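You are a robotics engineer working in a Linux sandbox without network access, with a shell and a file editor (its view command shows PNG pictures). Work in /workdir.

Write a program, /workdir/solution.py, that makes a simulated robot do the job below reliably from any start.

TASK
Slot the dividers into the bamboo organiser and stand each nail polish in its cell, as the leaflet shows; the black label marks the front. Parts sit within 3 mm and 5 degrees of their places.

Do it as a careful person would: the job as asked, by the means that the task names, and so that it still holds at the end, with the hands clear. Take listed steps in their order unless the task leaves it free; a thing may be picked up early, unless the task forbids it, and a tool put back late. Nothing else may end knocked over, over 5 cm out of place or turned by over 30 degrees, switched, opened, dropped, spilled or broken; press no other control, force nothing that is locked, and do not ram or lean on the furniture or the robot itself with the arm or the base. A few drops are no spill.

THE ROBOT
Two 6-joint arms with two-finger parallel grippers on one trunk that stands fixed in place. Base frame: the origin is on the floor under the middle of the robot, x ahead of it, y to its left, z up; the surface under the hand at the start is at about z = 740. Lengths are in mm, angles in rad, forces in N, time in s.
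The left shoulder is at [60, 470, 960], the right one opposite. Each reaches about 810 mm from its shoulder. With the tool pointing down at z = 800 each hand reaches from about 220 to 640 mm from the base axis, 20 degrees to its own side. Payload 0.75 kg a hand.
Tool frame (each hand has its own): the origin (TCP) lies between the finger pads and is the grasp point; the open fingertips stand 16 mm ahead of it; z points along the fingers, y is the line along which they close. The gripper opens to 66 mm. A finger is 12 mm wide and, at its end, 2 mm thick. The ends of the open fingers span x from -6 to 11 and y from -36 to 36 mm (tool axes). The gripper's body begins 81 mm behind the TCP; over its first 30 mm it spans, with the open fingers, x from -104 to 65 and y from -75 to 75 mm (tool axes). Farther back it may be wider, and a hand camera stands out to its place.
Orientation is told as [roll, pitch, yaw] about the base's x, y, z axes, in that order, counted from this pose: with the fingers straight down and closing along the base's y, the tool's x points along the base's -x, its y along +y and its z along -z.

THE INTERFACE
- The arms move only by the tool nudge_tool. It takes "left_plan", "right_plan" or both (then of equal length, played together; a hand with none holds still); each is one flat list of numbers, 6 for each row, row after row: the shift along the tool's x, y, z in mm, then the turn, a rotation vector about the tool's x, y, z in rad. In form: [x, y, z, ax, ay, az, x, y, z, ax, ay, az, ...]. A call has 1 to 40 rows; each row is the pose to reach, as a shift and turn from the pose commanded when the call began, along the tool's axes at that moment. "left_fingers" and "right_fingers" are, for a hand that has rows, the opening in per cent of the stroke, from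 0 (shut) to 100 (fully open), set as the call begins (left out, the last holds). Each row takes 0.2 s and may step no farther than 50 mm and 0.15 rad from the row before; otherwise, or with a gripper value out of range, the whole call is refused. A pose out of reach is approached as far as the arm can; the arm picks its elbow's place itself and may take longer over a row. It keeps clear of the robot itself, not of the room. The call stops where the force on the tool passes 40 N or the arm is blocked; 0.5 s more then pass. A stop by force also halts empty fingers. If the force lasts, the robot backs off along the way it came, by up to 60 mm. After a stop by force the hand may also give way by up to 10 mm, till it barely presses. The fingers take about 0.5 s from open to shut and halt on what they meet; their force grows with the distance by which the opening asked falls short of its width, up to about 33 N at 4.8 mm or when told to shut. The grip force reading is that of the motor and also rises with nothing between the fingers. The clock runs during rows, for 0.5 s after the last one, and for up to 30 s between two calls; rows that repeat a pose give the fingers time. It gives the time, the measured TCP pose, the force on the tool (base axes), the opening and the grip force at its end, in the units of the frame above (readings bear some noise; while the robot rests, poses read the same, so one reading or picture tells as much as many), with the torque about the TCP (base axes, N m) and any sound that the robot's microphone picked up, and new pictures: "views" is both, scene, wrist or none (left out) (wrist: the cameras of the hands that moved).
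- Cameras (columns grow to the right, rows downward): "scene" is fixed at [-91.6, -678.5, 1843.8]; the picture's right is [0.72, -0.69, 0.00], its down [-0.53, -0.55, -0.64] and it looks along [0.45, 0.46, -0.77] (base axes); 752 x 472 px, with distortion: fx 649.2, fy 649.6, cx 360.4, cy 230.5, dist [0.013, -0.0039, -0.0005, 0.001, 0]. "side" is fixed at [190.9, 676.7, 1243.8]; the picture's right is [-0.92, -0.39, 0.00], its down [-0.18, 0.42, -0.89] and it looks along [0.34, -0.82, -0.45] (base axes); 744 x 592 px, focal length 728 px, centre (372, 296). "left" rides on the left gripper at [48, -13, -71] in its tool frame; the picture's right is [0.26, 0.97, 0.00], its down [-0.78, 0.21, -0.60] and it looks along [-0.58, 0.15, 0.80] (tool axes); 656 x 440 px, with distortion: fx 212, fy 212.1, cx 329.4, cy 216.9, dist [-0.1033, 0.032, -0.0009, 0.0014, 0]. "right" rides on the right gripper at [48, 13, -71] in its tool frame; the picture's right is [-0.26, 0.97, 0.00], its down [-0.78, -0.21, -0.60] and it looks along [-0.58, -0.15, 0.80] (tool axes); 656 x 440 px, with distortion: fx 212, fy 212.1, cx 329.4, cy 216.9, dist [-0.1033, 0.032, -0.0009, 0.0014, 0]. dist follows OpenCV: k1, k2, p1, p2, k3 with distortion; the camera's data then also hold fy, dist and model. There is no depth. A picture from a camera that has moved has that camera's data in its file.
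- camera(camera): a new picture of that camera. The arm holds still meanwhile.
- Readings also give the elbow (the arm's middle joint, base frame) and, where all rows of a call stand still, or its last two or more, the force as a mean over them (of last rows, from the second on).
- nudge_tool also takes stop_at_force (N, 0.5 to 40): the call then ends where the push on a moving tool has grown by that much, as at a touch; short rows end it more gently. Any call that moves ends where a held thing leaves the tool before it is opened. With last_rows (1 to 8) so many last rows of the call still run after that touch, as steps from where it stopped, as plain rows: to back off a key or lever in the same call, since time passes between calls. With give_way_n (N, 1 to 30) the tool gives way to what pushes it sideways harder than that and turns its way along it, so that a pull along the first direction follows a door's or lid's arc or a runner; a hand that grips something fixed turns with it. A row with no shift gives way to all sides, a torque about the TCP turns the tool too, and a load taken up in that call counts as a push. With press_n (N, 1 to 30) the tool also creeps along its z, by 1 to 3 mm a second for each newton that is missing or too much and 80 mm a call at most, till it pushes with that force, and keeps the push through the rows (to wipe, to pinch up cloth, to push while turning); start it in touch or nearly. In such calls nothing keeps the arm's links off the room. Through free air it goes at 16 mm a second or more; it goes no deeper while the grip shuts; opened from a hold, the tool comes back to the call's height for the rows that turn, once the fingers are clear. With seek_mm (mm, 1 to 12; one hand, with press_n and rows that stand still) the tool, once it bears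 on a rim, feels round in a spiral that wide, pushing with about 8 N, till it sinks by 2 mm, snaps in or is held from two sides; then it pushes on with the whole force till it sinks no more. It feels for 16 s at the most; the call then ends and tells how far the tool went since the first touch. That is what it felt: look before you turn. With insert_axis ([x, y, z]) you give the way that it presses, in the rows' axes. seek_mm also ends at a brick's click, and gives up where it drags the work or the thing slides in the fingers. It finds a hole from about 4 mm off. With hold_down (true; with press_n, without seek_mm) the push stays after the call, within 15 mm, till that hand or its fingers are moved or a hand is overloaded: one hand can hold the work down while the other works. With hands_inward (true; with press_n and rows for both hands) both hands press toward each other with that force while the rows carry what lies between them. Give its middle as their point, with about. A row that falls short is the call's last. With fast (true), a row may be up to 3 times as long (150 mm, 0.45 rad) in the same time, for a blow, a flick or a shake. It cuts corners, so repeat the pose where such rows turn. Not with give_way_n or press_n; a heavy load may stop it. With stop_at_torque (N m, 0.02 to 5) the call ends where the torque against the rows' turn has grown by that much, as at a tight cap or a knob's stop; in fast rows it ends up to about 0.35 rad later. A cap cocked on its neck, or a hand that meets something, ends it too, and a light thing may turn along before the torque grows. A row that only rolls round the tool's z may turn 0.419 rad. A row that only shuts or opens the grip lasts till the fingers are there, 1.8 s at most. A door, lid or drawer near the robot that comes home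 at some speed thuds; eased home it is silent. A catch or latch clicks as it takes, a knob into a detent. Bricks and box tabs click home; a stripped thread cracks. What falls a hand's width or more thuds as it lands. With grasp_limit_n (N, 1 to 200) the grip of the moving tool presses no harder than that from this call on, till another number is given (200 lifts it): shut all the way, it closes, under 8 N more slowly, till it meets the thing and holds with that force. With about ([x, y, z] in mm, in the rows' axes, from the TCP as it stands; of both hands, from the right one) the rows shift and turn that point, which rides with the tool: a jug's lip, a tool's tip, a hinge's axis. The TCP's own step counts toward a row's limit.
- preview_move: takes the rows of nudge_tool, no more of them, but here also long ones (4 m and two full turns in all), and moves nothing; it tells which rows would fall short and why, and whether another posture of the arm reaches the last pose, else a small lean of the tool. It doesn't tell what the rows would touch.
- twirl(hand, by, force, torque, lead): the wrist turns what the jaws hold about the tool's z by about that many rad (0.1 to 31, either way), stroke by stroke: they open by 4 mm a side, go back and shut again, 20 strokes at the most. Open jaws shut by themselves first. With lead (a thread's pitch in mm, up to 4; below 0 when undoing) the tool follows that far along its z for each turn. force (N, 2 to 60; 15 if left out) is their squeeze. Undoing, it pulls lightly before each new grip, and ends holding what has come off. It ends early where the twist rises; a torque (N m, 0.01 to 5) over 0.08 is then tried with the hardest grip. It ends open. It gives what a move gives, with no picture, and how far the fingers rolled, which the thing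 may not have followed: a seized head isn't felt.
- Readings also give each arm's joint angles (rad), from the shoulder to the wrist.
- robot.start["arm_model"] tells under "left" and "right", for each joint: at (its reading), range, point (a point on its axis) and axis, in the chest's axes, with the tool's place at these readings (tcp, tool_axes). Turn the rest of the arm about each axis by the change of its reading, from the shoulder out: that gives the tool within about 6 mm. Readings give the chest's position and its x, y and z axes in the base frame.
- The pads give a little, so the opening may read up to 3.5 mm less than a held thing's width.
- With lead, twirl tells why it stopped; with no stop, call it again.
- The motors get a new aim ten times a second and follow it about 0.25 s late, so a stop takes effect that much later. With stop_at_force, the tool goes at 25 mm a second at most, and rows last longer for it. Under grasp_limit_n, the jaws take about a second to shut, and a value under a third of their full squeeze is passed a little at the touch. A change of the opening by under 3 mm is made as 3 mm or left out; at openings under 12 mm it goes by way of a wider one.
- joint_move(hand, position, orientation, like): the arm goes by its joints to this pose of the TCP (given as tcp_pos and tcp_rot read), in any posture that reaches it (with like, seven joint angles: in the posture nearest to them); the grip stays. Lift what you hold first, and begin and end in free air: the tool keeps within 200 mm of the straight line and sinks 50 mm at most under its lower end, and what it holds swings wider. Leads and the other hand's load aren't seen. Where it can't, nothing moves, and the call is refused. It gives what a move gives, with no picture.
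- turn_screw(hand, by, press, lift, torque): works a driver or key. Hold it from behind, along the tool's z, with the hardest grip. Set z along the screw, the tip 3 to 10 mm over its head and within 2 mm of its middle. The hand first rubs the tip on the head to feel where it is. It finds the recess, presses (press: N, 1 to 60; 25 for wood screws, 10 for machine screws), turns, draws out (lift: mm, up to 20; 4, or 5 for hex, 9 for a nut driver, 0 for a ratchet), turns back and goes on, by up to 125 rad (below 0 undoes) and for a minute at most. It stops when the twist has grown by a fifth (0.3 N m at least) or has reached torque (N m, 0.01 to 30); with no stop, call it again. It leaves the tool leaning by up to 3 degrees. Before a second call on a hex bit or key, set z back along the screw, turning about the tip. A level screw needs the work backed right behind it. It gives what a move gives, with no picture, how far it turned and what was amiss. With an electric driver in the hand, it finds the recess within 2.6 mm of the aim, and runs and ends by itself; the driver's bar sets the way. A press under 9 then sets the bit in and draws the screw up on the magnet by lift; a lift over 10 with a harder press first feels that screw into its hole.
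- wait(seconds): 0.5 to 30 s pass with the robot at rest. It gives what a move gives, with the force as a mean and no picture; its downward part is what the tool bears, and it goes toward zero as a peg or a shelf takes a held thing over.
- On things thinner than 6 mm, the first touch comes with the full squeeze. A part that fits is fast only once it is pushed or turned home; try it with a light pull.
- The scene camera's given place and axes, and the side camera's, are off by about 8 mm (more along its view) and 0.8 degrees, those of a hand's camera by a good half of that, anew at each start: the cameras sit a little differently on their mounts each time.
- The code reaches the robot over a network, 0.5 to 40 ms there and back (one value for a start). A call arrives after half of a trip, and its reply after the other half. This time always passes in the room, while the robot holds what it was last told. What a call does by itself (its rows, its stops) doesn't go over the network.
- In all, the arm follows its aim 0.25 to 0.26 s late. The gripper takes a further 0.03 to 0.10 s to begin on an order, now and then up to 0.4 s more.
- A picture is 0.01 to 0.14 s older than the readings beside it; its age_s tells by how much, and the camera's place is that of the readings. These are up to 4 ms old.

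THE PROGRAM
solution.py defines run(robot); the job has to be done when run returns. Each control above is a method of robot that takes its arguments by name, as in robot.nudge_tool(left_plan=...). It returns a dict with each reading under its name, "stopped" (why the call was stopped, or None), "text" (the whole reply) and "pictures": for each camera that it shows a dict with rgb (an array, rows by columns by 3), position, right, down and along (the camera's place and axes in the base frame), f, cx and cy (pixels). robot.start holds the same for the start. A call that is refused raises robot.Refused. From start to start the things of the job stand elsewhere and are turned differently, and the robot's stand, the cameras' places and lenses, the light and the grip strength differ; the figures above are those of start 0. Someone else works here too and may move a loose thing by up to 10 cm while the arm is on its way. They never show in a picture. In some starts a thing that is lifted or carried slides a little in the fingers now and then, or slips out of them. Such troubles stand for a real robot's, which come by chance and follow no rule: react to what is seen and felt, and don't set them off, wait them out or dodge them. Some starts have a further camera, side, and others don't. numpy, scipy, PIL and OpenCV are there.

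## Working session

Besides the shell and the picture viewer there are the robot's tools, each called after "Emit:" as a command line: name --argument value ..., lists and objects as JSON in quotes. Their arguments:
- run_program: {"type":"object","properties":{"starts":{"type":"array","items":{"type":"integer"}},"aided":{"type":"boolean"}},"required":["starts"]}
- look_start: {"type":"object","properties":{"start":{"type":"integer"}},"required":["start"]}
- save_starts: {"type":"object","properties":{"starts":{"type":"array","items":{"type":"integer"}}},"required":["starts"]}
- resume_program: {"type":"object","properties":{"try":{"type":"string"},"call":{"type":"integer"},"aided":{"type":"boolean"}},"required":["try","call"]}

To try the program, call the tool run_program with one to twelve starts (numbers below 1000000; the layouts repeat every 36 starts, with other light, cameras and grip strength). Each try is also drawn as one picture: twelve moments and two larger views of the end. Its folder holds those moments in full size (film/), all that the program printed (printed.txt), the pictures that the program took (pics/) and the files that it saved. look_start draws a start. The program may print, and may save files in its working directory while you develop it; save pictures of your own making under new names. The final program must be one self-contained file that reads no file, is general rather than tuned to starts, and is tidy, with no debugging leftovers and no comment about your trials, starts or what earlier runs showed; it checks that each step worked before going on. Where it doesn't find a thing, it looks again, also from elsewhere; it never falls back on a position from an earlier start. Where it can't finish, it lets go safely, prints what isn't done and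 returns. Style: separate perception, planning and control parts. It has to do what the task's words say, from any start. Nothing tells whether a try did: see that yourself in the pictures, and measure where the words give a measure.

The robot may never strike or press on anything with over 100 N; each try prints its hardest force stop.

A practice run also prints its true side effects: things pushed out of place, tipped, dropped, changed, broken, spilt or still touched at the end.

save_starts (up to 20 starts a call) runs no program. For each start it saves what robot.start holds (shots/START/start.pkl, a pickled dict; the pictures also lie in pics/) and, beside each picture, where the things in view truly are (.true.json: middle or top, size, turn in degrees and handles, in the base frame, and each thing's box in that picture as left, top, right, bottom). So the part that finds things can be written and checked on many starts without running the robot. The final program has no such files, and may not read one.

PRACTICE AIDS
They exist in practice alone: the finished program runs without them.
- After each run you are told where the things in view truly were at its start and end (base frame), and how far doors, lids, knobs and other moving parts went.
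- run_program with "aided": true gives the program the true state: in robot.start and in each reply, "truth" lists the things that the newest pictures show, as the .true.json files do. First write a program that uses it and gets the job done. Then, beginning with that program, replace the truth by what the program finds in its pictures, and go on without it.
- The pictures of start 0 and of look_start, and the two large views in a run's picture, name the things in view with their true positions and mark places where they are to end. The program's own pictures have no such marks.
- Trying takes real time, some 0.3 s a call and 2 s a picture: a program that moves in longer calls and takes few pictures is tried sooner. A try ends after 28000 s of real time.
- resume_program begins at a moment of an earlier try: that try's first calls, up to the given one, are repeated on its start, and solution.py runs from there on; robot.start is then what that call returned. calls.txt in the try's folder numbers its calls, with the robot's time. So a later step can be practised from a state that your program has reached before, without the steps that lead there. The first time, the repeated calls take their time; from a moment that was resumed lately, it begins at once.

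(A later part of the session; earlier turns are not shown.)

```bash
cd /workdir && cat src/70_control.py src/80_worker.py
```

```text
# --------------------------------------------------------------------------------------------------
# Control, part 1: moving the soft arms. A joint rests short of its aim by a lag that depends on the
# way it last moved; the lags are learnt on the go and put into the rows.
# --------------------------------------------------------------------------------------------------

class Trouble(Exception):
    """A step that did not work."""


class Arm:
    SAG = np.array([0, 8, 3, 0, 0, 0]) / 1000
    FRICTION = np.array([2, 16, 6, 2, 3, 2.5]) / 1000
    LEAST_STEP = 0.0012

    def __init__(self, side, scene):
        self.side, self.scene, self.chain = side, scene, scene.chains[side]
        self.lag = {1: self.SAG - self.FRICTION, -1: self.SAG + self.FRICTION}
        self.way = np.zeros(6)
        self.in_step = False
        self.aim = self.angles - self.SAG

    @property
    def angles(self):
        return self.scene.angles[self.side]

    @property
    def tool(self):
        return self.scene.pose(f"{self.side} tool")

    @property
    def flipped(self):
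        """Whether the wrist has rolled over into its other, cramped posture."""
        return abs(self.angles[3]) > 1.9

    def solve(self, goal, near=None):
        """The joint readings at which the tool truly is at the goal, or None."""
        offsets = self.scene.frames[f"{self.side} arm"].offsets
        end = goal @ inverse(self.scene.frames[f"{self.side} tool"].local)
        angles = self.chain.solve(end, (self.angles if near is None else near) + offsets)
        return None if angles is None else angles - offsets

    def course(self, goals):
        """Joint readings for a series of tool poses; those out of reach on the way are bridged."""
        known, course = [-1], [self.angles]
        for index, goal in enumerate(goals):
            angles = self.solve(goal, course[-1])
            if angles is not None:
                known.append(index)
                course.append(angles)
        if known[-1] != len(goals) - 1:
            raise Trouble(f"the {self.side} hand cannot reach {np.round(goals[-1][:3, 3])}")
        return np.array([np.interp(range(len(goals)), known, joint) for joint in np.transpose(course)]).T

    @property
    def slack_aim(self):
        return self.angles - (self.lag[1] + self.lag[-1]) / 2

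    def eased(self, goal, point):
        """The goal, leant slightly about a point so that the stiff joints need not move the wrist in or out."""
        now, then = (apply(place, self.chain.wrist) - self.chain.shoulder for place in (self.tool, goal))
        lean = (np.hypot(*now[:2]) - np.hypot(*then[:2])) / (then + self.chain.shoulder - point)[2]
        leant = turn_about(point, unit(np.cross(Z, then)), np.clip(lean, -0.018, 0.018)) @ goal
        return leant if self.chain.overreach(leant) < 2 else goal

    def swung(self, goal, anchor, point, shift):
        """The goal, turned by the wrist alone about an anchor so that a point moves sideways, to the anchor's left."""
        axis = unit(apply(goal, self.chain.wrist) - anchor)
        return turn_about(anchor, axis, shift / np.linalg.norm(np.cross(axis, point - anchor))) @ goal

    def aims(self, course):
        """The aims that make the joints follow a course. A joint with no way to go only stops pressing."""
        held, self.way, aims = self.angles.copy(), np.zeros(6), []
        self.began = held.copy()
        resting = np.clip(held - self.aim, self.lag[1], self.lag[-1])
        for angles in course:
            moves = np.abs(angles - held) > self.LEAST_STEP
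            self.way = np.where(moves, np.sign(angles - held), self.way)
            held = np.where(moves | ((angles - held) * self.way > 0), angles, held)
            aims.append(held - np.where(self.way > 0, self.lag[1], np.where(self.way < 0, self.lag[-1], resting)))
        return aims

    def rows(self, aims):
        """The rows of one call, which count from the pose aimed at so far."""
        start = inverse(self.chain.forward(self.aim)[0])
        self.aim = aims[-1]
        return [float(value) for aim in aims for value in pose_twist(start @ self.chain.forward(aim)[0])]

    def step_size(self, first, second):
        """How many rows a change of aim needs at the least."""
        step = gap(self.chain.forward(first)[0], self.chain.forward(second)[0])
        return max(np.linalg.norm(step[:3]) / 45, np.linalg.norm(step[3:]) / 0.13, np.abs(second - first).max() / 0.2)

    def learn_lags(self):
        lags = self.angles - self.aim
        stuck = (self.angles - self.began) * self.way < 0.002
        for joint in np.flatnonzero(self.way):
            way = int(self.way[joint])
            surprise = lags[joint] - self.lag[way][joint]
            if not stuck[joint]:
                self.lag[way][joint] += 0.7 * surprise
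                self.lag[-way][joint] += 0.2 * surprise
            elif surprise * way < 0:
                self.lag[way][joint] += surprise
        middle = (self.lag[1] + self.lag[-1]) / 2
        friction = np.clip(middle - self.lag[1], 0.0005, 2.5 * self.FRICTION)
        self.lag = {1: middle - friction, -1: middle + friction}


class Body:
    """Both arms, their grippers and the cameras. A move that is stopped, or loses its load, raises Trouble."""

    def __init__(self, robot, scene):
        self.robot, self.scene = robot, scene
        self.arms = {side: Arm(side, scene) for side in SIDES}
        self.shut = dict.fromkeys(SIDES, False)

    def tool(self, side):
        return self.arms[side].tool

    def _call(self, control, sides, **arguments):
        before = dict(self.scene.opening)
        reply = control(**arguments)
        self.scene.read(reply)
        stopped = reply["stopped"] or ("a pose was out of reach" if "out of reach" in reply["text"] else None)
        for side in sides if stopped else ():
            self.arms[side].aim, self.arms[side].in_step = self.arms[side].slack_aim, False
        for side in SIDES:
            name = self.scene.held(side)
            if name and self.scene.opening[side] < before[side] / 3:
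                self.scene.lose(name)
                raise Trouble(f"{title(name)} slipped out of the fingers")
        if stopped:
            raise Trouble(stopped)

    def get_in_step(self, side):
        """Goes by the joints to where the hand is, which tells exactly what the arm aims at, and rights its wrist."""
        arm = self.arms[side]
        arm.aim, arm.in_step = arm.slack_aim, True
        place = arm.chain.forward(arm.aim)[0]
        if arm.flipped:
            arm.aim = np.r_[arm.aim[:3], wrap(arm.aim[3] + np.pi), -arm.aim[4], wrap(arm.aim[5] + np.pi)]
        try:
            self._call(self.robot.joint_move, [side], hand=side, position=place[:3, 3].tolist(),
                       orientation=Rotation.from_matrix(place[:3, :3] @ DOWNWARD).as_euler("xyz").tolist(),
                       like=np.insert(arm.aim, 2, 0).tolist())
        except self.robot.Refused:
            arm.aim, arm.in_step = arm.slack_aim, False

    def play(self, aims, openings=None):
        """Plays aims for one or both arms, in as many rows and calls as they need."""
        rows, options = {side: [] for side in aims}, {}
        last = {side: self.arms[side].aim for side in aims}
        for row in zip(*aims.values()):
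            count = int(max(self.arms[side].step_size(last[side], aim) for side, aim in zip(aims, row))) + 1
            for side, aim in zip(aims, row):
                rows[side] += [last[side] + (aim - last[side]) * (i + 1) / count for i in range(count)]
                last[side] = aim
        for side, opening in (openings or {}).items():
            options[f"{side}_fingers"], self.shut[side] = float(min(100 * opening / FULL_OPENING, 100)), opening == 0
        for first in range(0, len(next(iter(rows.values()))), 40):
            before = {side: self.arms[side].aim for side in aims}
            plans = {f"{side}_plan": self.arms[side].rows(rows[side][first:first + 40]) for side in aims}
            try:
                self._call(self.robot.nudge_tool, aims, **plans, **options)
            except self.robot.Refused as refusal:
                for side in aims:
                    self.arms[side].aim = before[side]
                raise Trouble(f"a move was refused: {refusal}") from refusal

    def follow(self, goals, free=True, openings=None, rest=1):
        """Takes the tools through series of poses, one a row. Lags are learnt where nothing is touched."""
        courses = {side: self.arms[side].course(poses) for side, poses in goals.items()}
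        aims = {side: self.arms[side].aims(course) for side, course in courses.items()}
        self.play({side: rows + rows[-1:] * rest for side, rows in aims.items()}, openings)
        for side in goals if free else ():
            self.arms[side].learn_lags()

    def move(self, goals, step=30.0, **options):
        """Moves the tools in straight lines, through a list of poses or to one, at up to step mm a row."""
        poses = {}
        for side, goal in goals.items():
            corners = [self.tool(side)] + (goal if isinstance(goal, list) else [goal])
            poses[side] = [place for start, end in zip(corners, corners[1:]) for place in self.arms[side].chain.line(start, end, step)]
        longest = max(map(len, poses.values()))
        self.follow({side: rows + rows[-1:] * (longest - len(rows)) for side, rows in poses.items()}, **options)

    def descend(self, goals, heights, tip=(0, 0, 0), step=10.0):
        """Brings a point of the tool down to these heights over its goal in turn, each step mending the last."""
        for height in heights:
            stops = {side: backed(goal, height) for side, goal in goals.items()}
            self.move({side: self.arms[side].eased(stop, apply(stop, tip)) for side, stop in stops.items()}, step=step)

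    def fingers(self, openings):
        """Opens or shuts grippers with the arms at rest."""
        aims = {side: self.arms[side].aims([self.arms[side].angles] * 4) for side in openings}
        self.play(aims, openings)

    def look(self, cameras):
        pictures = [self.robot.camera(camera=camera)["pictures"][camera] for camera in cameras]
        return [self.scene.view(picture, camera) for picture, camera in zip(pictures, cameras)]
# --------------------------------------------------------------------------------------------------
# Control, part 2: looking for things, reaching for them, taking them and setting them down.
# The left hand handles the dividers and the right hand the bottles; the free hand's camera watches.
# --------------------------------------------------------------------------------------------------

SAFE_HEIGHT = TABLE + 130
HELD_DIVIDER, HELD_BOTTLE = spread((1.5, 0.3, 1.2), (0.7, 0.7, 0.3)), spread((2, 2, 1.5), (1.5, 1.5, 0))


def hand_for(name):
    return "right" if name in CELLS else "left"


def other_hand(side):
    return "right" if side == "left" else "left"


class Worker:
    def __init__(self, robot):
        self.scene = Scene(robot.start)
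        self.body = Body(robot, self.scene)
        self.tray = None

    # Looking

    def observe(self, cameras, names):
        """Takes a picture with each camera and refines the named things; gives those that were seen."""
        views = self.body.look(cameras)
        return {name for view in views for name in names if self.scene.track(view, name)}

    def go_to_lookout(self, lookout):
        free = [side for side in SIDES if not self.scene.held(side)]
        self.travel({side: lookout_pose(side, *lookout) for side in free}, dict.fromkeys(free, FULL_OPENING))

    def search(self, names):
        """Looks from one lookout after another until each of the named things has been seen twice at one place."""
        scene, sightings = self.scene, dict.fromkeys(names, 0)
        for lookout in LOOKOUTS * 2:
            self.go_to_lookout(lookout)
            for side, view in zip(SIDES, self.body.look(SIDES)):
                for name in names:
                    if sightings[name] and scene.track(view, name):
                        sightings[name] += 1
                    elif sightings[name] < 2 and (name == "organiser" or side == hand_for(name)) and scene.find(view, name):
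                        sightings[name] = 1
            if min(sightings.values()) >= 2:
                return
        raise Trouble("not found: " + ", ".join(title(name) for name in names if sightings[name] < 2))

    def tour(self, side, stations):
        """Yields a picture from each pose of one hand, while the other keeps out of the way."""
        for tool in stations:
            self.travel({side: tool, other_hand(side): lookout_pose(other_hand(side), *LOOKOUTS[-1])}, {side: FULL_OPENING})
            view, = self.body.look([side])
            self.scene.locate([view], "organiser")
            self.scene.track(view, "rack")
            yield view

    def seek(self, name):
        """Looks for a lost part, round where it was last and then from afar, until two pictures agree on its pose."""
        scene, side, suspected = self.scene, hand_for(name), None
        point = last = np.r_[apply(scene.pose(name), middle_of(name))[:2], TABLE + 25]
        for afar in (False, False, True, False):
            stations = [] if afar else viewpoints(scene.chains[side], point)
            views = []
            for view in self.tour(side, stations if len(stations) > 1 else [lookout_pose(side, *lookout) for lookout in LOOKOUTS]):
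                if name not in scene.lost and scene.track(view, name):
                    return
                scene.lose(name)
                scene.find(view, name, suspected)
                views.append(view)
            suspected = scene.suspect(views, name, last)
            point = point if suspected is None else apply(suspected, middle_of(name))
        scene.lose(name)
        raise Trouble(f"{title(name)} is not to be found")

    def expect(self, cameras, name):
        """Makes sure where a thing is, and first what carries it. Its neighbours are brought up to date on the way."""
        scene, views = self.scene, self.body.look(cameras)
        holder = scene.parent(name) if name in PARTS else name
        if holder != "table" and scene.locate(views, holder) is False:
            self.search([holder])
        elif name in PARTS and scene.locate(views, name) is False:
            raise Trouble(f"{title(name)} is not where it was")
        elif name in CELLS:
            for other in scene.others(name):
                if other in CELLS and distance(scene.pose(other), scene.pose(name), 0) < 120:
                    scene.locate(views, other)

    def see_held(self, side, views, shift, degrees):
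        """Sees how a part lies in the fingers, in which it may have slid and pivoted by about so much."""
        scene, name = self.scene, self.scene.held(side)
        for size in ((shift, degrees), (10, 10), (10, 25)):
            scene.loosen(name, pivot_spread(scene.pose(f"{side} fingers", name), *size))
            if scene.locate(views, name):
                return
        raise Trouble(f"{title(name)} is not seen in the fingers")

    def watch(self, side, shift, degrees):
        """Looks from both hands at the organiser and at what this hand holds."""
        scene, before = self.scene, self.scene.pose("organiser")
        scene.loosen("organiser", level_spread(1.0, 0.3))
        views = self.body.look([other_hand(side), side])
        if not scene.locate(views, "organiser"):
            self.search(["organiser"])
        elif distance(before, scene.pose("organiser")) < 20:
            return self.see_held(side, views, shift, degrees)
        raise Trouble("the organiser has been moved")

    def watcher(self, side, point, line=None):
        """The goal of the free hand for watching this one at work at a point."""
        other = other_hand(side)
        tool = watching_pose(self.scene.chains[other], point, line)
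        return {other: lookout_pose(other, *LOOKOUTS[-1]) if tool is None else tool}

    def outlines(self, but=None):
        """What is covered of the table, the organiser aside."""
        loose = [name for name in self.scene.others(but) if name in PARTS and self.scene.parent(name) == "table"]
        return [self.tray] + [self.scene.outline(name) for name in ["rack"] + loose]

    # Moving

    def raised(self, side, place, rise):
        """The pose lifted, and leant away from the shoulder by as little as keeps it within reach."""
        chain, goal = self.scene.chains[side], shifted(place, Z * rise)
        axis = turn(Z, heading(chain, goal[:3, 3])) @ -Y
        leant = (pose(goal[:3, 3], turn(axis, angle) @ goal[:3, :3]) for angle in np.radians(np.arange(0, 40)))
        return next((place for place in leant if chain.overreach(place) < 0), goal)

    def lift(self, sides, rise, **options):
        self.body.move({side: self.raised(side, self.body.tool(side), rise) for side in sides}, **options)

    def travel(self, goals, openings=None, height=SAFE_HEIGHT):
        """Takes hands to poses by way of a safe height."""
        routes = {}
        for side, goal in goals.items():
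            start = self.body.tool(side)
            far = np.linalg.norm(gap(start, goal)[[0, 1, 3, 4, 5]] * (1, 1, 100, 100, 100)) > 15
            routes[side] = [self.raised(side, place, height - place[2, 3]) for place in (start, goal)
                            if far and place[2, 3] < height - 3] + [goal]
        self.body.move(routes, openings=openings)

    def reach_for(self, name, plan, watcher):
        """Brings open fingers down round a thing, following it if it is moved. The plan gives each hand's grip."""
        scene, body = self.scene, self.body
        for _ in range(4):
            before, grips = scene.pose(name), plan()
            self.travel({**watcher, **{side: self.raised(side, backed(grip.tool, 65), 0) for side, grip in grips.items()}},
                        {**dict.fromkeys(watcher, FULL_OPENING), **{side: grip.opening for side, grip in grips.items()}})
            for heights in ((28,), (10, 0)):
                self.expect(list(grips), name)
                goals = {side: scene.pose(name) @ inverse(before) @ grip.tool for side, grip in grips.items()}
                if distance(before, scene.pose(name)) > 15 or any(distance(body.tool(side), goals[side]) > 150 for side in goals):
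                    break
                body.descend(goals, heights)
            else:
                return grips
        raise Trouble(f"{title(name)} does not stay where it is seen")

    def close_on(self, name, grips):
        """Shuts the fingers and makes sure that they hold something as wide as was planned."""
        self.body.fingers(dict.fromkeys(grips, 0))
        if not all(max(grip.width - 6, 1.5) < self.scene.opening[side] < grip.width + 3 for side, grip in grips.items()):
            raise Trouble(f"{title(name)} is not in the fingers")

    def take(self, name):
        """Takes hold of a part. If that fails, the part has to be looked for anew."""
        scene, side = self.scene, hand_for(name)

        def plan():
            grip = plan_grip(scene, scene.chains[side], name)
            if grip is None:
                raise Trouble(f"{title(name)} is out of reach")
            return {side: grip}

        goal = scene.pose("organiser") @ PARTS[name]
        points = [np.r_[place[:2, 3], TABLE + RIM + 15] for place in (goal, scene.pose(name))]
        nearest = min(points, key=lambda point: abs(point[1] - scene.chains[other_hand(side)].shoulder[1]))
        try:
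            self.close_on(name, self.reach_for(name, plan, self.watcher(side, nearest, goal[:3, 0] if name in SLOTS else None)))
        except Trouble:
            scene.lose(name)
            raise
        scene.pinch(side, name, HELD_BOTTLE if name in CELLS else HELD_DIVIDER)

    def carrying_height(self, side, clear):
        """The tool's height at which what it holds hangs this far over the table."""
        name = self.scene.held(side)
        return TABLE + clear + self.body.tool(side)[2, 3] - apply(self.scene.pose(name), self.scene.shapes[name].surface())[:, 2].min()

    def set_down(self, side):
        """Sets the held part down where it can be taken better."""
        scene, body, name = self.scene, self.body, self.scene.held(side)
        for _ in range(3):
            rest = plan_rest(scene, side, self.outlines(name) + [scene.outline("organiser")])
            if rest is None:
                raise Trouble(f"there is no place to set {title(name)} down")
            tool, point = rest @ scene.pose(f"{side} tool", name), apply(rest, middle_of(name))
            self.travel({side: self.raised(side, tool, 45), **self.watcher(side, point + Z * 40, None if name in CELLS else rest[:3, 0])},
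                        height=self.carrying_height(side, 130))
            views = body.look([other_hand(side), side])
            for holder in ("organiser", "rack"):
                scene.locate(views, holder)
            self.see_held(side, views, 6, 5)
            if distance(tool, rest @ scene.pose(f"{side} tool", name)) < 25:
                break
        tool = rest @ scene.pose(f"{side} tool", name)
        body.move({side: shifted(tool, Z * 12)}, step=10)
        body.move({side: shifted(tool, Z * -3)}, step=4, free=False)
        scene.place(name, scene.support(name, rest), rest, spread(4, (3, 3, 0 if name in CELLS else 3)))
        self.let_go(side, scene.opening[side] + 16)

    def let_go(self, side, opening, rise=75):
        self.body.fingers({side: opening})
        self.body.move({side: self.raised(side, backed(self.body.tool(side), rise), 0)}, step=15)

    def recover(self):
        """Lets go of whatever is not carried, and lifts both hands clear."""
        body, scene = self.body, self.scene
        shut = [side for side in SIDES if body.shut[side] and not scene.held(side)]
        if shut:
            body.fingers({side: scene.opening[side] + 14 for side in shut})
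        for side in SIDES:
            height = TABLE + 280 if body.arms[side].flipped else SAFE_HEIGHT
            if body.tool(side)[2, 3] < height - 15:
                self.lift([side], height - body.tool(side)[2, 3], step=15, free=False)
        for side in SIDES:
            if body.arms[side].flipped or not body.arms[side].in_step:
                body.get_in_step(side)
```

```bash
cd /workdir && cat src/90_job.py; cat dev/hooks.py; cat dev/opts.json
```

```text
# --------------------------------------------------------------------------------------------------
# Control, part 3: the job, step by step. A step starts from what the scene holds, checks its result
# and raises Trouble if that is amiss; the hands are then made safe and the step is tried again.
# --------------------------------------------------------------------------------------------------

TRIES, TRIES_PER_HOLD = 12, 4
INSET, SLOPE = 3.0, 16.0
TOLERANCE = 2.8


class Job(Worker):
    def __init__(self, robot):
        super().__init__(robot)
        self.undone, self.pushed, self.tries_with_hold = list(PARTS), set(), 0

    # The organiser

    def survey(self):
        """Finds all things, and by its label the organiser's front."""
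        scene = self.scene
        self.search(["organiser", "rack", *CELLS])
        feet = np.array([scene.pose(colour)[:2, 3] for colour in CELLS])
        self.tray = rectangle(pose((*(feet.max(0) + feet.min(0)) / 2, 0)), np.ptp(feet, axis=0) / 2 + 41)
        for lookout in LOOKOUTS[2:]:
            self.go_to_lookout(lookout)
            votes = sum(scene.label_side(view) for view in self.body.look(SIDES) if scene.locate([view], "organiser"))
            if votes < 0:
                scene.place("organiser", "table", scene.pose("organiser") @ HALF_TURN, level_spread(5, 2))
            if votes:
                return
        raise Trouble("the organiser's label is not seen")

    def slide_map(self):
        return SlideMap(self.scene.chains, self.scene.pose("organiser"), self.outlines())

    def slide(self, goal):
        """Takes the organiser by its side walls and slides it over the table."""
        body, scene = self.body, self.scene

        def route():
            path = self.slide_map().path(goal)
            holds, count = plan_wall_grips(scene.chains, path)
            if count < 2:
                raise Trouble("there is no free way for the organiser")
            return path[:count], {side: Grip(scene.pose("organiser") @ hold, WALL_OPENING, WALL + RIB) for side, hold in holds.items()}

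        for _ in range(4):
            if distance(scene.pose("organiser"), goal) < 10:
                return
            grips = self.reach_for("organiser", lambda: route()[1], {})
            path = route()[0]
            self.close_on("organiser", grips)
            holds = {side: scene.pose(f"{side} tool", "organiser") for side in SIDES}
            places = [blend(a, b, part) for a, b in zip([scene.pose("organiser"), *path[1:]], path[1:]) for part in (0.5, 1)]
            try:
                body.follow({side: [place @ holds[side] for place in places] for side in SIDES}, free=False, rest=2)
            finally:
                moved = blend(*[body.tool(side) @ inverse(holds[side]) for side in SIDES], 0.5)
                scene.place("organiser", "table", flat_pose(*moved[:2, 3], path[0][2, 3], yaw_of(moved)), level_spread(5, 2))
            body.fingers(dict.fromkeys(SIDES, WALL_OPENING))
            self.lift(SIDES, 70)
            self.expect(SIDES, "organiser")
        raise Trouble("the organiser does not slide to where it is wanted")

    def prepare(self, stages):
        """Slides the organiser to where the first of these stages can be done, unless it stands well."""
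        if stage_efforts(self.scene.chains, self.scene.pose("organiser"), stages[0]).max() > MOST_EFFORT:
            goal = self.slide_map().workplace(stages)
            if goal is None:
                raise Trouble("there is no place for the organiser within reach")
            self.slide(goal)

    def hold(self, name, stages):
        """Has a part in hand. A hold with which too many tries have failed is given up."""
        if self.scene.held(hand_for(name)) != name:
            self.prepare(stages)
            self.take(name)
            self.tries_with_hold = 0
        self.tries_with_hold += 1
        if self.tries_with_hold > TRIES_PER_HOLD:
            self.take_anew(name)

    def take_anew(self, name):
        self.set_down(hand_for(name))
        raise Trouble(f"{title(name)} cannot be brought to its place as it is held")

    # Dividers. Their slot is given in the organiser's frame, with its x pointing away from the shoulder.

    def misfit(self, name, slot):
        """A divider's two bottom corners in its slot's frame: how far along it, sideways and over the rim they are."""
        ends = np.outer((-1, 1), X * DIVIDER_HALF[DIVIDER_KINDS[name]])
        place = nearest_half_turn(self.scene.pose(name, "organiser"), slot)
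        return (apply(inverse(slot) @ place, ends - Z * DIVIDER_HEIGHT) - ends).T

    def is_in_grooves(self, name):
        along, aside, above = self.misfit(name, SLOTS[name])
        return self.scene.is_upright(name) and np.abs(along).max() < 10 and np.abs(aside).max() < 4 and above.max() < -5

    def entry(self, name, slot, inset, near, far):
        """The tool's pose that holds the divider at its slot: so far from the near wall, its ends this high."""
        return self.scene.pose("organiser") @ slot @ entry_pose(DIVIDER_KINDS[name], inset, near, far) @ self.scene.pose("left tool", name)

    def hover(self, name, slot):
        """Brings the held divider over its slot, near end low, and sees how it lies in the fingers."""
        scene, place = self.scene, self.scene.pose("organiser") @ slot
        for _ in range(4):
            tools = np.array([self.entry(name, slot, *spot) for spot in ((INSET, 0, SLOPE), (0, -DIVIDER_HEIGHT, -DIVIDER_HEIGHT))])
            if not serves(DIVIDER_KINDS[name], scene.pose("left tool", name)) or strain(scene.chains["left"], tools, 0).max() > 0:
                self.take_anew(name)
            above = self.entry(name, slot, INSET, 24, 24 + SLOPE)
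            self.travel({"left": self.raised("left", above, 10), **self.watcher("left", place[:3, 3] + Z * 15, place[:3, 0])},
                        height=self.carrying_height("left", RIM + 35))
            self.body.move({"left": self.raised("left", above, 0)}, step=8)
            self.watch("left", 6, 4)
            if (np.abs(self.misfit(name, slot) - [(INSET, INSET), (0, 0), (24, 24 + SLOPE)]).max() < 8
                    and serves(DIVIDER_KINDS[name], scene.pose("left tool", name))):
                return
        raise Trouble(f"{title(name)} does not come over its slot")

    def feel_in(self, name, start, end, way, swing, swings, offset=0.0):
        """Moves the held divider while swinging one of its ends from side to side, so that this finds its groove."""
        arm, corner = self.body.arms["left"], X * way * DIVIDER_HALF[DIVIDER_KINDS[name]] - Z * DIVIDER_HEIGHT
        held, goals = self.scene.pose(name, "left tool"), []
        for part in np.linspace(0, 1, 6 * swings + 1)[1:]:
            tool = blend(start, end, part)
            point, anchor = apply(tool @ held, [corner, corner * (-1, 1, 1)])
            goals.append(arm.swung(tool, anchor, point, way * offset + swing * np.sin(swings * np.pi * part)))
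        self.body.follow({"left": goals}, free=False)

    def enter_near_groove(self, name, slot):
        """Sets the near end into its groove and draws it against the wall."""
        for height in (12, 4):
            tool = self.entry(name, slot, INSET, height, height + SLOPE)
            corner = apply(tool @ self.scene.pose(name, "left tool"), (-DIVIDER_HALF[DIVIDER_KINDS[name]], 0, -DIVIDER_HEIGHT))
            tool = self.body.arms["left"].eased(tool, corner)
            self.body.move({"left": tool}, step=6)
        inside, along = shifted(tool, -12 * Z), (self.scene.pose("organiser") @ slot)[:3, 0]
        self.feel_in(name, tool, inside, -1, 3.0, 3)
        self.feel_in(name, inside, shifted(inside, -4 * Z - (INSET + 2.5) * along), -1, 1.5, 2)
        self.watch("left", 0.7, 3)
        if self.misfit(name, slot)[2, 0] > -3:
            raise Trouble(f"{title(name)} does not find its first groove")

    def enter_far_groove(self, name, slot):
        """Lowers the far end, the near one staying against the wall."""
        near, far = np.minimum(self.misfit(name, slot)[2], (-7, 4))
        start, end = self.entry(name, slot, -1.5, near, far), self.entry(name, slot, -4, near, min(far - 6, -10))
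        self.body.move({"left": start}, step=5, free=False)
        self.feel_in(name, start, end, 1, 3.0, 5, -self.misfit(name, slot)[1, 1])
        self.watch("left", 0.7, 3)
        if self.misfit(name, slot)[2].max() > -2.5:
            raise Trouble(f"{title(name)} does not find its second groove")

    def push_home(self, name, slot):
        """Levels the divider in its grooves and pushes it down, the harder the more it sticks; then lets go."""
        body, scene = self.body, self.scene
        depth, floor = min(self.misfit(name, slot)[2].min(), -12), -DIVIDER_HEIGHT
        body.move({"left": [self.entry(name, slot, -1, z, z) for z in (depth, floor - 4)]}, step=6, free=False)
        for beyond in (12, 22):
            if self.misfit(name, slot)[2].mean() > floor + 1:
                body.move({"left": self.raised("left", self.entry(name, slot, -1, floor, floor), -beyond)}, step=6, free=False)
        scene.place(name, "organiser", scene.pose(name), spread((0.6, 0.4, 3), (0.3, 1.5, 0.2)))
        scene.loosen("organiser", level_spread(1.5, 0.5))
        self.let_go("left", DIVIDER_OPENING)

    def fit_divider(self, name):
        """Puts a divider in. One that sticks in its grooves is pushed once more, and after that drawn out again."""
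        scene = self.scene
        if name in scene.lost:
            self.seek(name)
        started = not scene.held("left") and self.is_in_grooves(name)
        if started and self.check(name):
            return
        self.hold(name, ["long", "short", "bottles"][DIVIDER_KINDS[name] == "short":])
        slot = inverse(scene.pose("organiser")) @ facing_away(scene.chains["left"], scene.pose("organiser") @ SLOTS[name])
        if started and name not in self.pushed:
            self.pushed.add(name)
        else:
            self.pushed.discard(name)
            if self.body.tool("left")[2, 3] < TABLE + RIM + 40:
                self.lift(["left"], DIVIDER_LIFT, step=15)
            self.hover(name, slot)
            self.enter_near_groove(name, slot)
            self.enter_far_groove(name, slot)
        self.push_home(name, slot)
        if not self.check(name):
            raise Trouble(f"{title(name)} does not go all the way down")

    # Bottles

    def put_bottle(self, colour):
        """Lowers the held bottle into the middle of its cell and lets go."""
        body, scene = self.body, self.scene
        turned = plan_turn(scene, scene.chains["right"], colour)
        if turned is None:
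            self.take_anew(colour)

        def tool_at(height):
            return scene.pose("organiser") @ CELLS[colour] @ pose(Z * height) @ turned @ scene.pose("right tool", colour)

        watcher = self.watcher("right", apply(scene.pose("organiser") @ CELLS[colour], Z * (RIM + 9)))
        self.travel({"right": tool_at(RIM + 22), **watcher}, height=self.carrying_height("right", FLOOR + BOTTLE_LIFT))
        body.move({"right": tool_at(RIM + 12)}, step=10)
        self.watch("right", 5, 3)
        if distance(body.tool("right"), tool_at(RIM + 12), 60) > 12:
            raise Trouble(f"{title(colour)} is not over its cell")
        for heights in ((RIM - 3, 22, 11, 2.5), (16, 9, 2.5), (16, 9, 2.5)):
            body.descend({"right": tool_at(0)}, heights, scene.pose(colour, "right tool")[:3, 3])
            foot = scene.pose(colour, "organiser")[:2, 3]
            if np.linalg.norm(foot - CELLS[colour][:2, 3]) < 1.1:
                break
        scene.put(colour, "organiser", flat_pose(*foot, FLOOR, yaw_of(turned)), spread((2, 2, 0.3), (0.5, 0.5, 0)))
        self.let_go("right", BOTTLE_RELEASE)

    def stand_bottle(self, colour):
        if colour in self.scene.lost:
            self.seek(colour)
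        if not self.scene.held("right") and self.error(colour) < 10 and self.check(colour):
            return
        self.hold(colour, ["bottles"])
        self.put_bottle(colour)
        if not self.check(colour):
            raise Trouble(f"{title(colour)} is not in the middle of its cell")

    # Checks

    def error(self, name):
        """How far a part is from its place. For a divider in its grooves that is how high it still stands."""
        if name in CELLS:
            return distance(self.scene.pose(name, "organiser"), CELLS[name], 0) if self.scene.is_upright(name) else np.inf
        return self.misfit(name, SLOTS[name])[2].max() + DIVIDER_HEIGHT if self.is_in_grooves(name) else np.inf

    def check(self, name):
        """Whether both hands' cameras see a part well within the tolerance of its place."""
        if name not in self.observe([other_hand(hand_for(name)), hand_for(name)], ["organiser", name]):
            self.scene.lose(name)
            raise Trouble(f"{title(name)} is not seen at its place")
        good = self.error(name) < (2.0 if name in CELLS else 2.5)
        if good and name in SLOTS:
            self.scene.put(name, "organiser", SLOTS[name], spread((0.3, 0.2, 0.1), 0.1))
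        return good

    def inspect(self, names):
        """Looks at the organiser from three sides; gives those of the parts that are not seen at their places."""
        scene, side, seen = self.scene, hand_for(names[0]), set()
        for name in names:
            scene.loosen(name, spread((2, 2, 0), 0) if name in CELLS else spread((0, 0, 1.5), (0, 0.5, 0)))
        for view in self.tour(side, viewpoints(scene.chains[side], apply(scene.pose("organiser"), Z * RIM))):
            seen |= {name for name in names if scene.track(view, name)}
        amiss = [name for name in names if name not in seen or self.error(name) > TOLERANCE]
        for name in names:
            if name in SLOTS and name not in amiss:
                scene.put(name, "organiser", SLOTS[name], spread((0.3, 0.2, 0.1), 0.1))
        return amiss

    # The whole job

    def attempt(self, step, *arguments, tries=TRIES):
        for count in range(1, tries + 1):
            try:
                self.recover()
                return step(*arguments)
            except Trouble:
                if count == tries:
                    raise

    def put_all(self, step, names, home=None):
        """Puts parts in, slides the organiser home if that is given, and mends what an inspection then shows."""
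        amiss = names
        for _ in range(3):
            for name in amiss:
                self.attempt(step, name)
                self.undone.remove(name)
            try:
                if home is not None:
                    self.attempt(self.slide, home, tries=4)
            except Trouble as trouble:
                print("The organiser is not back where it stood:", trouble)
            amiss = self.attempt(self.inspect, names)
            self.undone += amiss
            if not amiss:
                return
        raise Trouble("not all parts stay in their places")

    def do(self):
        self.attempt(self.survey, tries=3)
        home = self.scene.pose("organiser")
        self.put_all(self.fit_divider, list(SLOTS))
        self.put_all(self.stand_bottle, list(CELLS), home)

    def withdraw(self):
        """Sets down what is still held, and takes both hands up and away."""
        for side in SIDES:
            if self.scene.held(side):
                self.set_down(side)
        self.go_to_lookout(LOOKOUTS[-1])


def run(robot):
    job = Job(robot)
    try:
        job.do()
    except Trouble as trouble:
        print(f"Stopped: {trouble}. Not in place:", ", ".join(map(title, job.undone)) or "nothing that is known")
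    try:
        job.attempt(job.withdraw, tries=3)
    except Trouble as trouble:
        print("The hands could not be taken clear:", trouble)
# ---- development hooks (not part of the final program)
import pickle as _pk, os as _os, copy as _copy, time as _time, traceback as _tb
np.set_printoptions(precision=2,suppress=True,linewidth=200)
import json as _json, builtins as _b
_OPT=_json.load(open('/workdir/dev/opts.json'))
if isinstance(_OPT,list):
    _k=int(open('/workdir/dev/counter').read()); open('/workdir/dev/counter','w').write(str(_k+1)); _OPT=_OPT[_k%len(_OPT)]
_out=open('dbg.txt','w')
def print(*a,**k): _b.print(*a,file=_out,flush=True,**k)
_S=dict(n=0,log=[],looks=[],fits=[],truth=None,moves=[])
class _Robot:
    def __init__(s,r): s.r=r; s.start=r.start; s.Refused=r.Refused; _S['reply']=r.start
    def __getattr__(s,k):
        f=getattr(s.r,k)
        def g(**kw):
            o=f(**kw); _S['n']+=1
            _S['log'].append((k,kw,{a:b for a,b in o.items() if a!='pictures'}))
            if 'time' in o: _S['reply']=o
            if o.get('truth'): _S['truth']=o['truth']
            if 'out of reach' in o['text'] or 'thud' in o['text'] or 'sound' in o['text'] or 'heard' in o['text']: print('[%d] !!'%_S['n'],k,o['stopped'],[l for l in o['text'].split('\n') if not l.startswith(('left_','right_','chest','time'))and 'joints allow' not in l])
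            return o
        return g
def _versus(names):
    sc=_S.get('scene'); T=_S['truth']; org=[t for t in T or [] if 'organiser' in t['name']]
    if not org or not sc.knows('organiser'): return ''
    O=flat_pose(*org[0]['centre'][:2],740,np.radians(org[0]['yaw']+90)); out=''
    for n in dict.fromkeys(names):
        if n in('organiser','rack') or not sc.knows(n) or n in sc.lost or (sc.parent(n) in('table','rack') and sc.is_upright(n)): continue
        e=apply(sc.pose(n,'organiser'),Z*(39 if n in CELLS else -20)); w=apply(O,e)
        t=min([t for t in T if ('bottle' in t['name'])==(n in CELLS)],key=lambda t:np.linalg.norm(t['centre']-w))
        out+='| %s true-est %s tilt %s'%(n[:3]+n[-1],(t['centre']-w).round(1),t['tilt'])
    return out
def _flush():
    if _S['fits']:
        v=_S['fits'][0][0]; im=cv2.resize(v.rgb[:,:,::-1].astype(np.uint8),None,fx=1.5,fy=1.5,interpolation=cv2.INTER_CUBIC); txt=''
        for _,name,f in _S['fits']:
            txt+=' %s %.2f/%d s%.1f'%(name[:3]+name[-1],f.share,f.in_view,getattr(f,'surprise',-1))
            for p,g in zip(getattr(f,'pixels',[]),getattr(f,'good',[])): cv2.circle(im,tuple(int(round(16*c)) for c in (p+.5)*1.5-.5),14,(255,0,0) if g else (0,0,255),-1,cv2.LINE_AA,4)
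        cv2.putText(im,'%d'%v.n+txt[:110],(5,im.shape[0]-8),0,0.55,(0,255,255),1,cv2.LINE_AA); cv2.imwrite('d%03d.jpg'%v.n,im,[1,88])
        print('   [%d] %s:%s'%(v.n,v.camera[:5],txt[:150]),_versus([n for _,n,f in _S['fits']]))
    _S['fits']=[]
_fit=Scene.fit
def _fit2(self,view,name):
    f=_fit(self,view,name)
    if _S['fits'] and _S['fits'][0][0] is not view: _flush()
    _S['fits'].append((view,name,f)); return f
Scene.fit=_fit2
_look=Body.look
def _look2(self,cameras):
    _flush(); vs=_look(self,cameras); _S['scene']=self.scene
    sc=_copy.copy(self.scene); sc.frames={k:_copy.copy(f) for k,f in sc.frames.items()}; sc.covariance=sc.covariance.copy()
    for k in ('angles','opening','shapes'): setattr(sc,k,dict(getattr(sc,k)))
    for i,v in enumerate(vs):
        v.n=_S['n']-len(vs)+1+i
        _S['looks'].append((v.n,cameras[i],{k:(dict(vars(f),chain=None),type(f).__name__) for k,f in sc.frames.items()},sc.covariance.astype(np.float32),sc.angles,sc.opening,list(sc.shapes),set(sc.lost)))
    return vs
Body.look=_look2
_follow=Body.follow
def _follow2(self,goals,free=True,**kw):
    _flush(); n0=_S['n']; want={s:self.arms[s].solve(g[-1]) if len(g)<6 else self.arms[s].course(g)[-1] for s,g in goals.items()}; q0={s:self.arms[s].angles for s in goals}
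    r=_follow(self,goals,free,**kw)
    for s,g in goals.items():
        a=self.arms[s]; _S['moves'].append((_S['n'],s,free,q0[s],want[s],a.angles,a.aim,a.way,gap(g[-1],a.tool)))
    return r
Body.follow=_follow2
_mis=Job.misfit
def _mis2(self,name,slot):
    import sys as _s
    _flush(); m=_mis(self,name,slot); print('      %-11s along %.1f side %s up %s F %s'%(_s._getframe(1).f_code.co_name,m[0,0],m[1].round(1),m[2].round(1),_S['reply']['left_ft_force'])); return m
Job.misfit=_mis2
_err=Job.error
def _err2(self,c):
    import sys as _s
    _flush(); m=_err(self,c)
    if m<20: print('      error %s %.1f'%(c,m),(self.scene.pose(c,'organiser')[:3,3]-PARTS[c][:3,3]).round(1))
    return m
Job.error=_err2
def _desc(p): return '%s z-axis %s x-axis %s'%(p[:3,3].round(),p[:3,2].round(2),p[:3,0].round(2))
_pg=plan_grip
def plan_grip(scene,chain,name):
    g=_pg(scene,chain,name); _flush()
    print('      grip',name,_desc(scene.pose(name)),None if g is None else 'open %.0f width %.0f crowd %.0f held %s tilt %.0f'%(g.opening,g.width,crowding(g,scene.obstacles(name)),(inverse(scene.pose(name))@g.tool)[:3,3].round(),np.degrees(tilt_of(inverse(scene.pose(name))@g.tool)))); return g
_pr=plan_rest
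def plan_rest(scene,side,outlines):
    r=_pr(scene,side,outlines); _flush(); print('      rest',None if r is None else _desc(r)); return r
_su=Scene.suspect
def _su2(self,views,name,near):
    r=_su(self,views,name,near); _flush(); print('      suspect',None if r is None else _desc(r)); return r
Scene.suspect=_su2
def _dropper(method):
    f=getattr(Job,method)
    def g(self,name,*a):
        d=_OPT.get('drop',{}).get(name)
        if d:
            frame,x,y,z,yaw,tilt,roll=d.pop(0); side=hand_for(name)
            base=np.eye(4) if frame=='base' else self.scene.pose(frame)
            T=base@pose((x,y,z),turn(Z,np.radians(yaw))@turn(X,np.radians(roll)))@tool_pose((0,0,0),0,np.radians(tilt))
            self.travel({side:shifted(T,Z*30),other_hand(side):lookout_pose(other_hand(side),*LOOKOUTS[-1])},height=TABLE+170); self.body.move({side:T})
            print('[%d] INJECTED DROP'%_S['n']); self.body.fingers({side:66}); self.lift([side],70); self.body.fingers({side:0})
        return f(self,name,*a)
    setattr(Job,method,g)
_dropper('hover'); _dropper('put_bottle')
_pa=Job.put_all
def _pa2(self,step,names,home=None):
    names=[n for n in names if n in _OPT.get('only',PARTS)]
    if names: return _pa(self,step,names,home if 'only' not in _OPT else None)
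Job.put_all=_pa2
def _ti(self,*a): Exception.__init__(self,*a); _flush(); print('[%d] TROUBLE'%_S['n'],*a)
Trouble.__init__=_ti
def _wrap(name):
    f=getattr(Job,name)
    def g(self,*a,**k):
        _flush(); print('[%d] t=%.0f %s'%(_S['n'],_S['reply']['time'],name),*[x for x in a if isinstance(x,str) or isinstance(x,list) and len(x)<4])
        _S[name]=_S.get(name,0)+1
        if _S[name]>_OPT.get(name,99): raise SystemError('dev stop')
        try: return f(self,*a,**k)
        finally: _flush()
    setattr(Job,name,g)
for _n in ('survey','slide','set_down','push_home','take','hover','put_bottle','search','seek','inspect','withdraw'):
    if hasattr(Job,_n): _wrap(_n)
_run=run
def run(robot):
    t=_time.time(); c=_time.process_time()
    try: _run(_Robot(robot))
    except Exception: print(_tb.format_exc())
    _flush(); print('calls',_S['n'],'looks',len(_S['looks']),'real %.0f cpu %.0f'%(_time.time()-t,_time.process_time()-c))
    _b.print(''.join(l[:110].rstrip()+'\n' for l in open('dbg.txt').readlines() if 'TROUBLE' in l or 'Error' in l or 'INJECT' in l or l.startswith(('calls','Stopped','The ')))[-1200:])
    _pk.dump(dict(start={k:v for k,v in robot.start.items() if k!='pictures'},log=_S['log'],looks=_S['looks'],moves=_S['moves']),open('log.pkl','wb'))
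[{"only":["divider 2","divider 4","divider 6"],"seek":7,"drop":{"divider 2":[["base",330,300,810,20,10,25]],"divider 4":[["rack",0,10,100,0,10,20]],"divider 6":[["organiser",0,0,110,-50,10,10]]}},
 {"only":["red","orange","yellow"],"seek":7,"drop":{"red":[["base",350,-330,850,0,20,40]],"orange":[["base",420,-330,850,0,-20,-30]],"yellow":[["organiser",0,-40,120,40,50,30]]}}]
```

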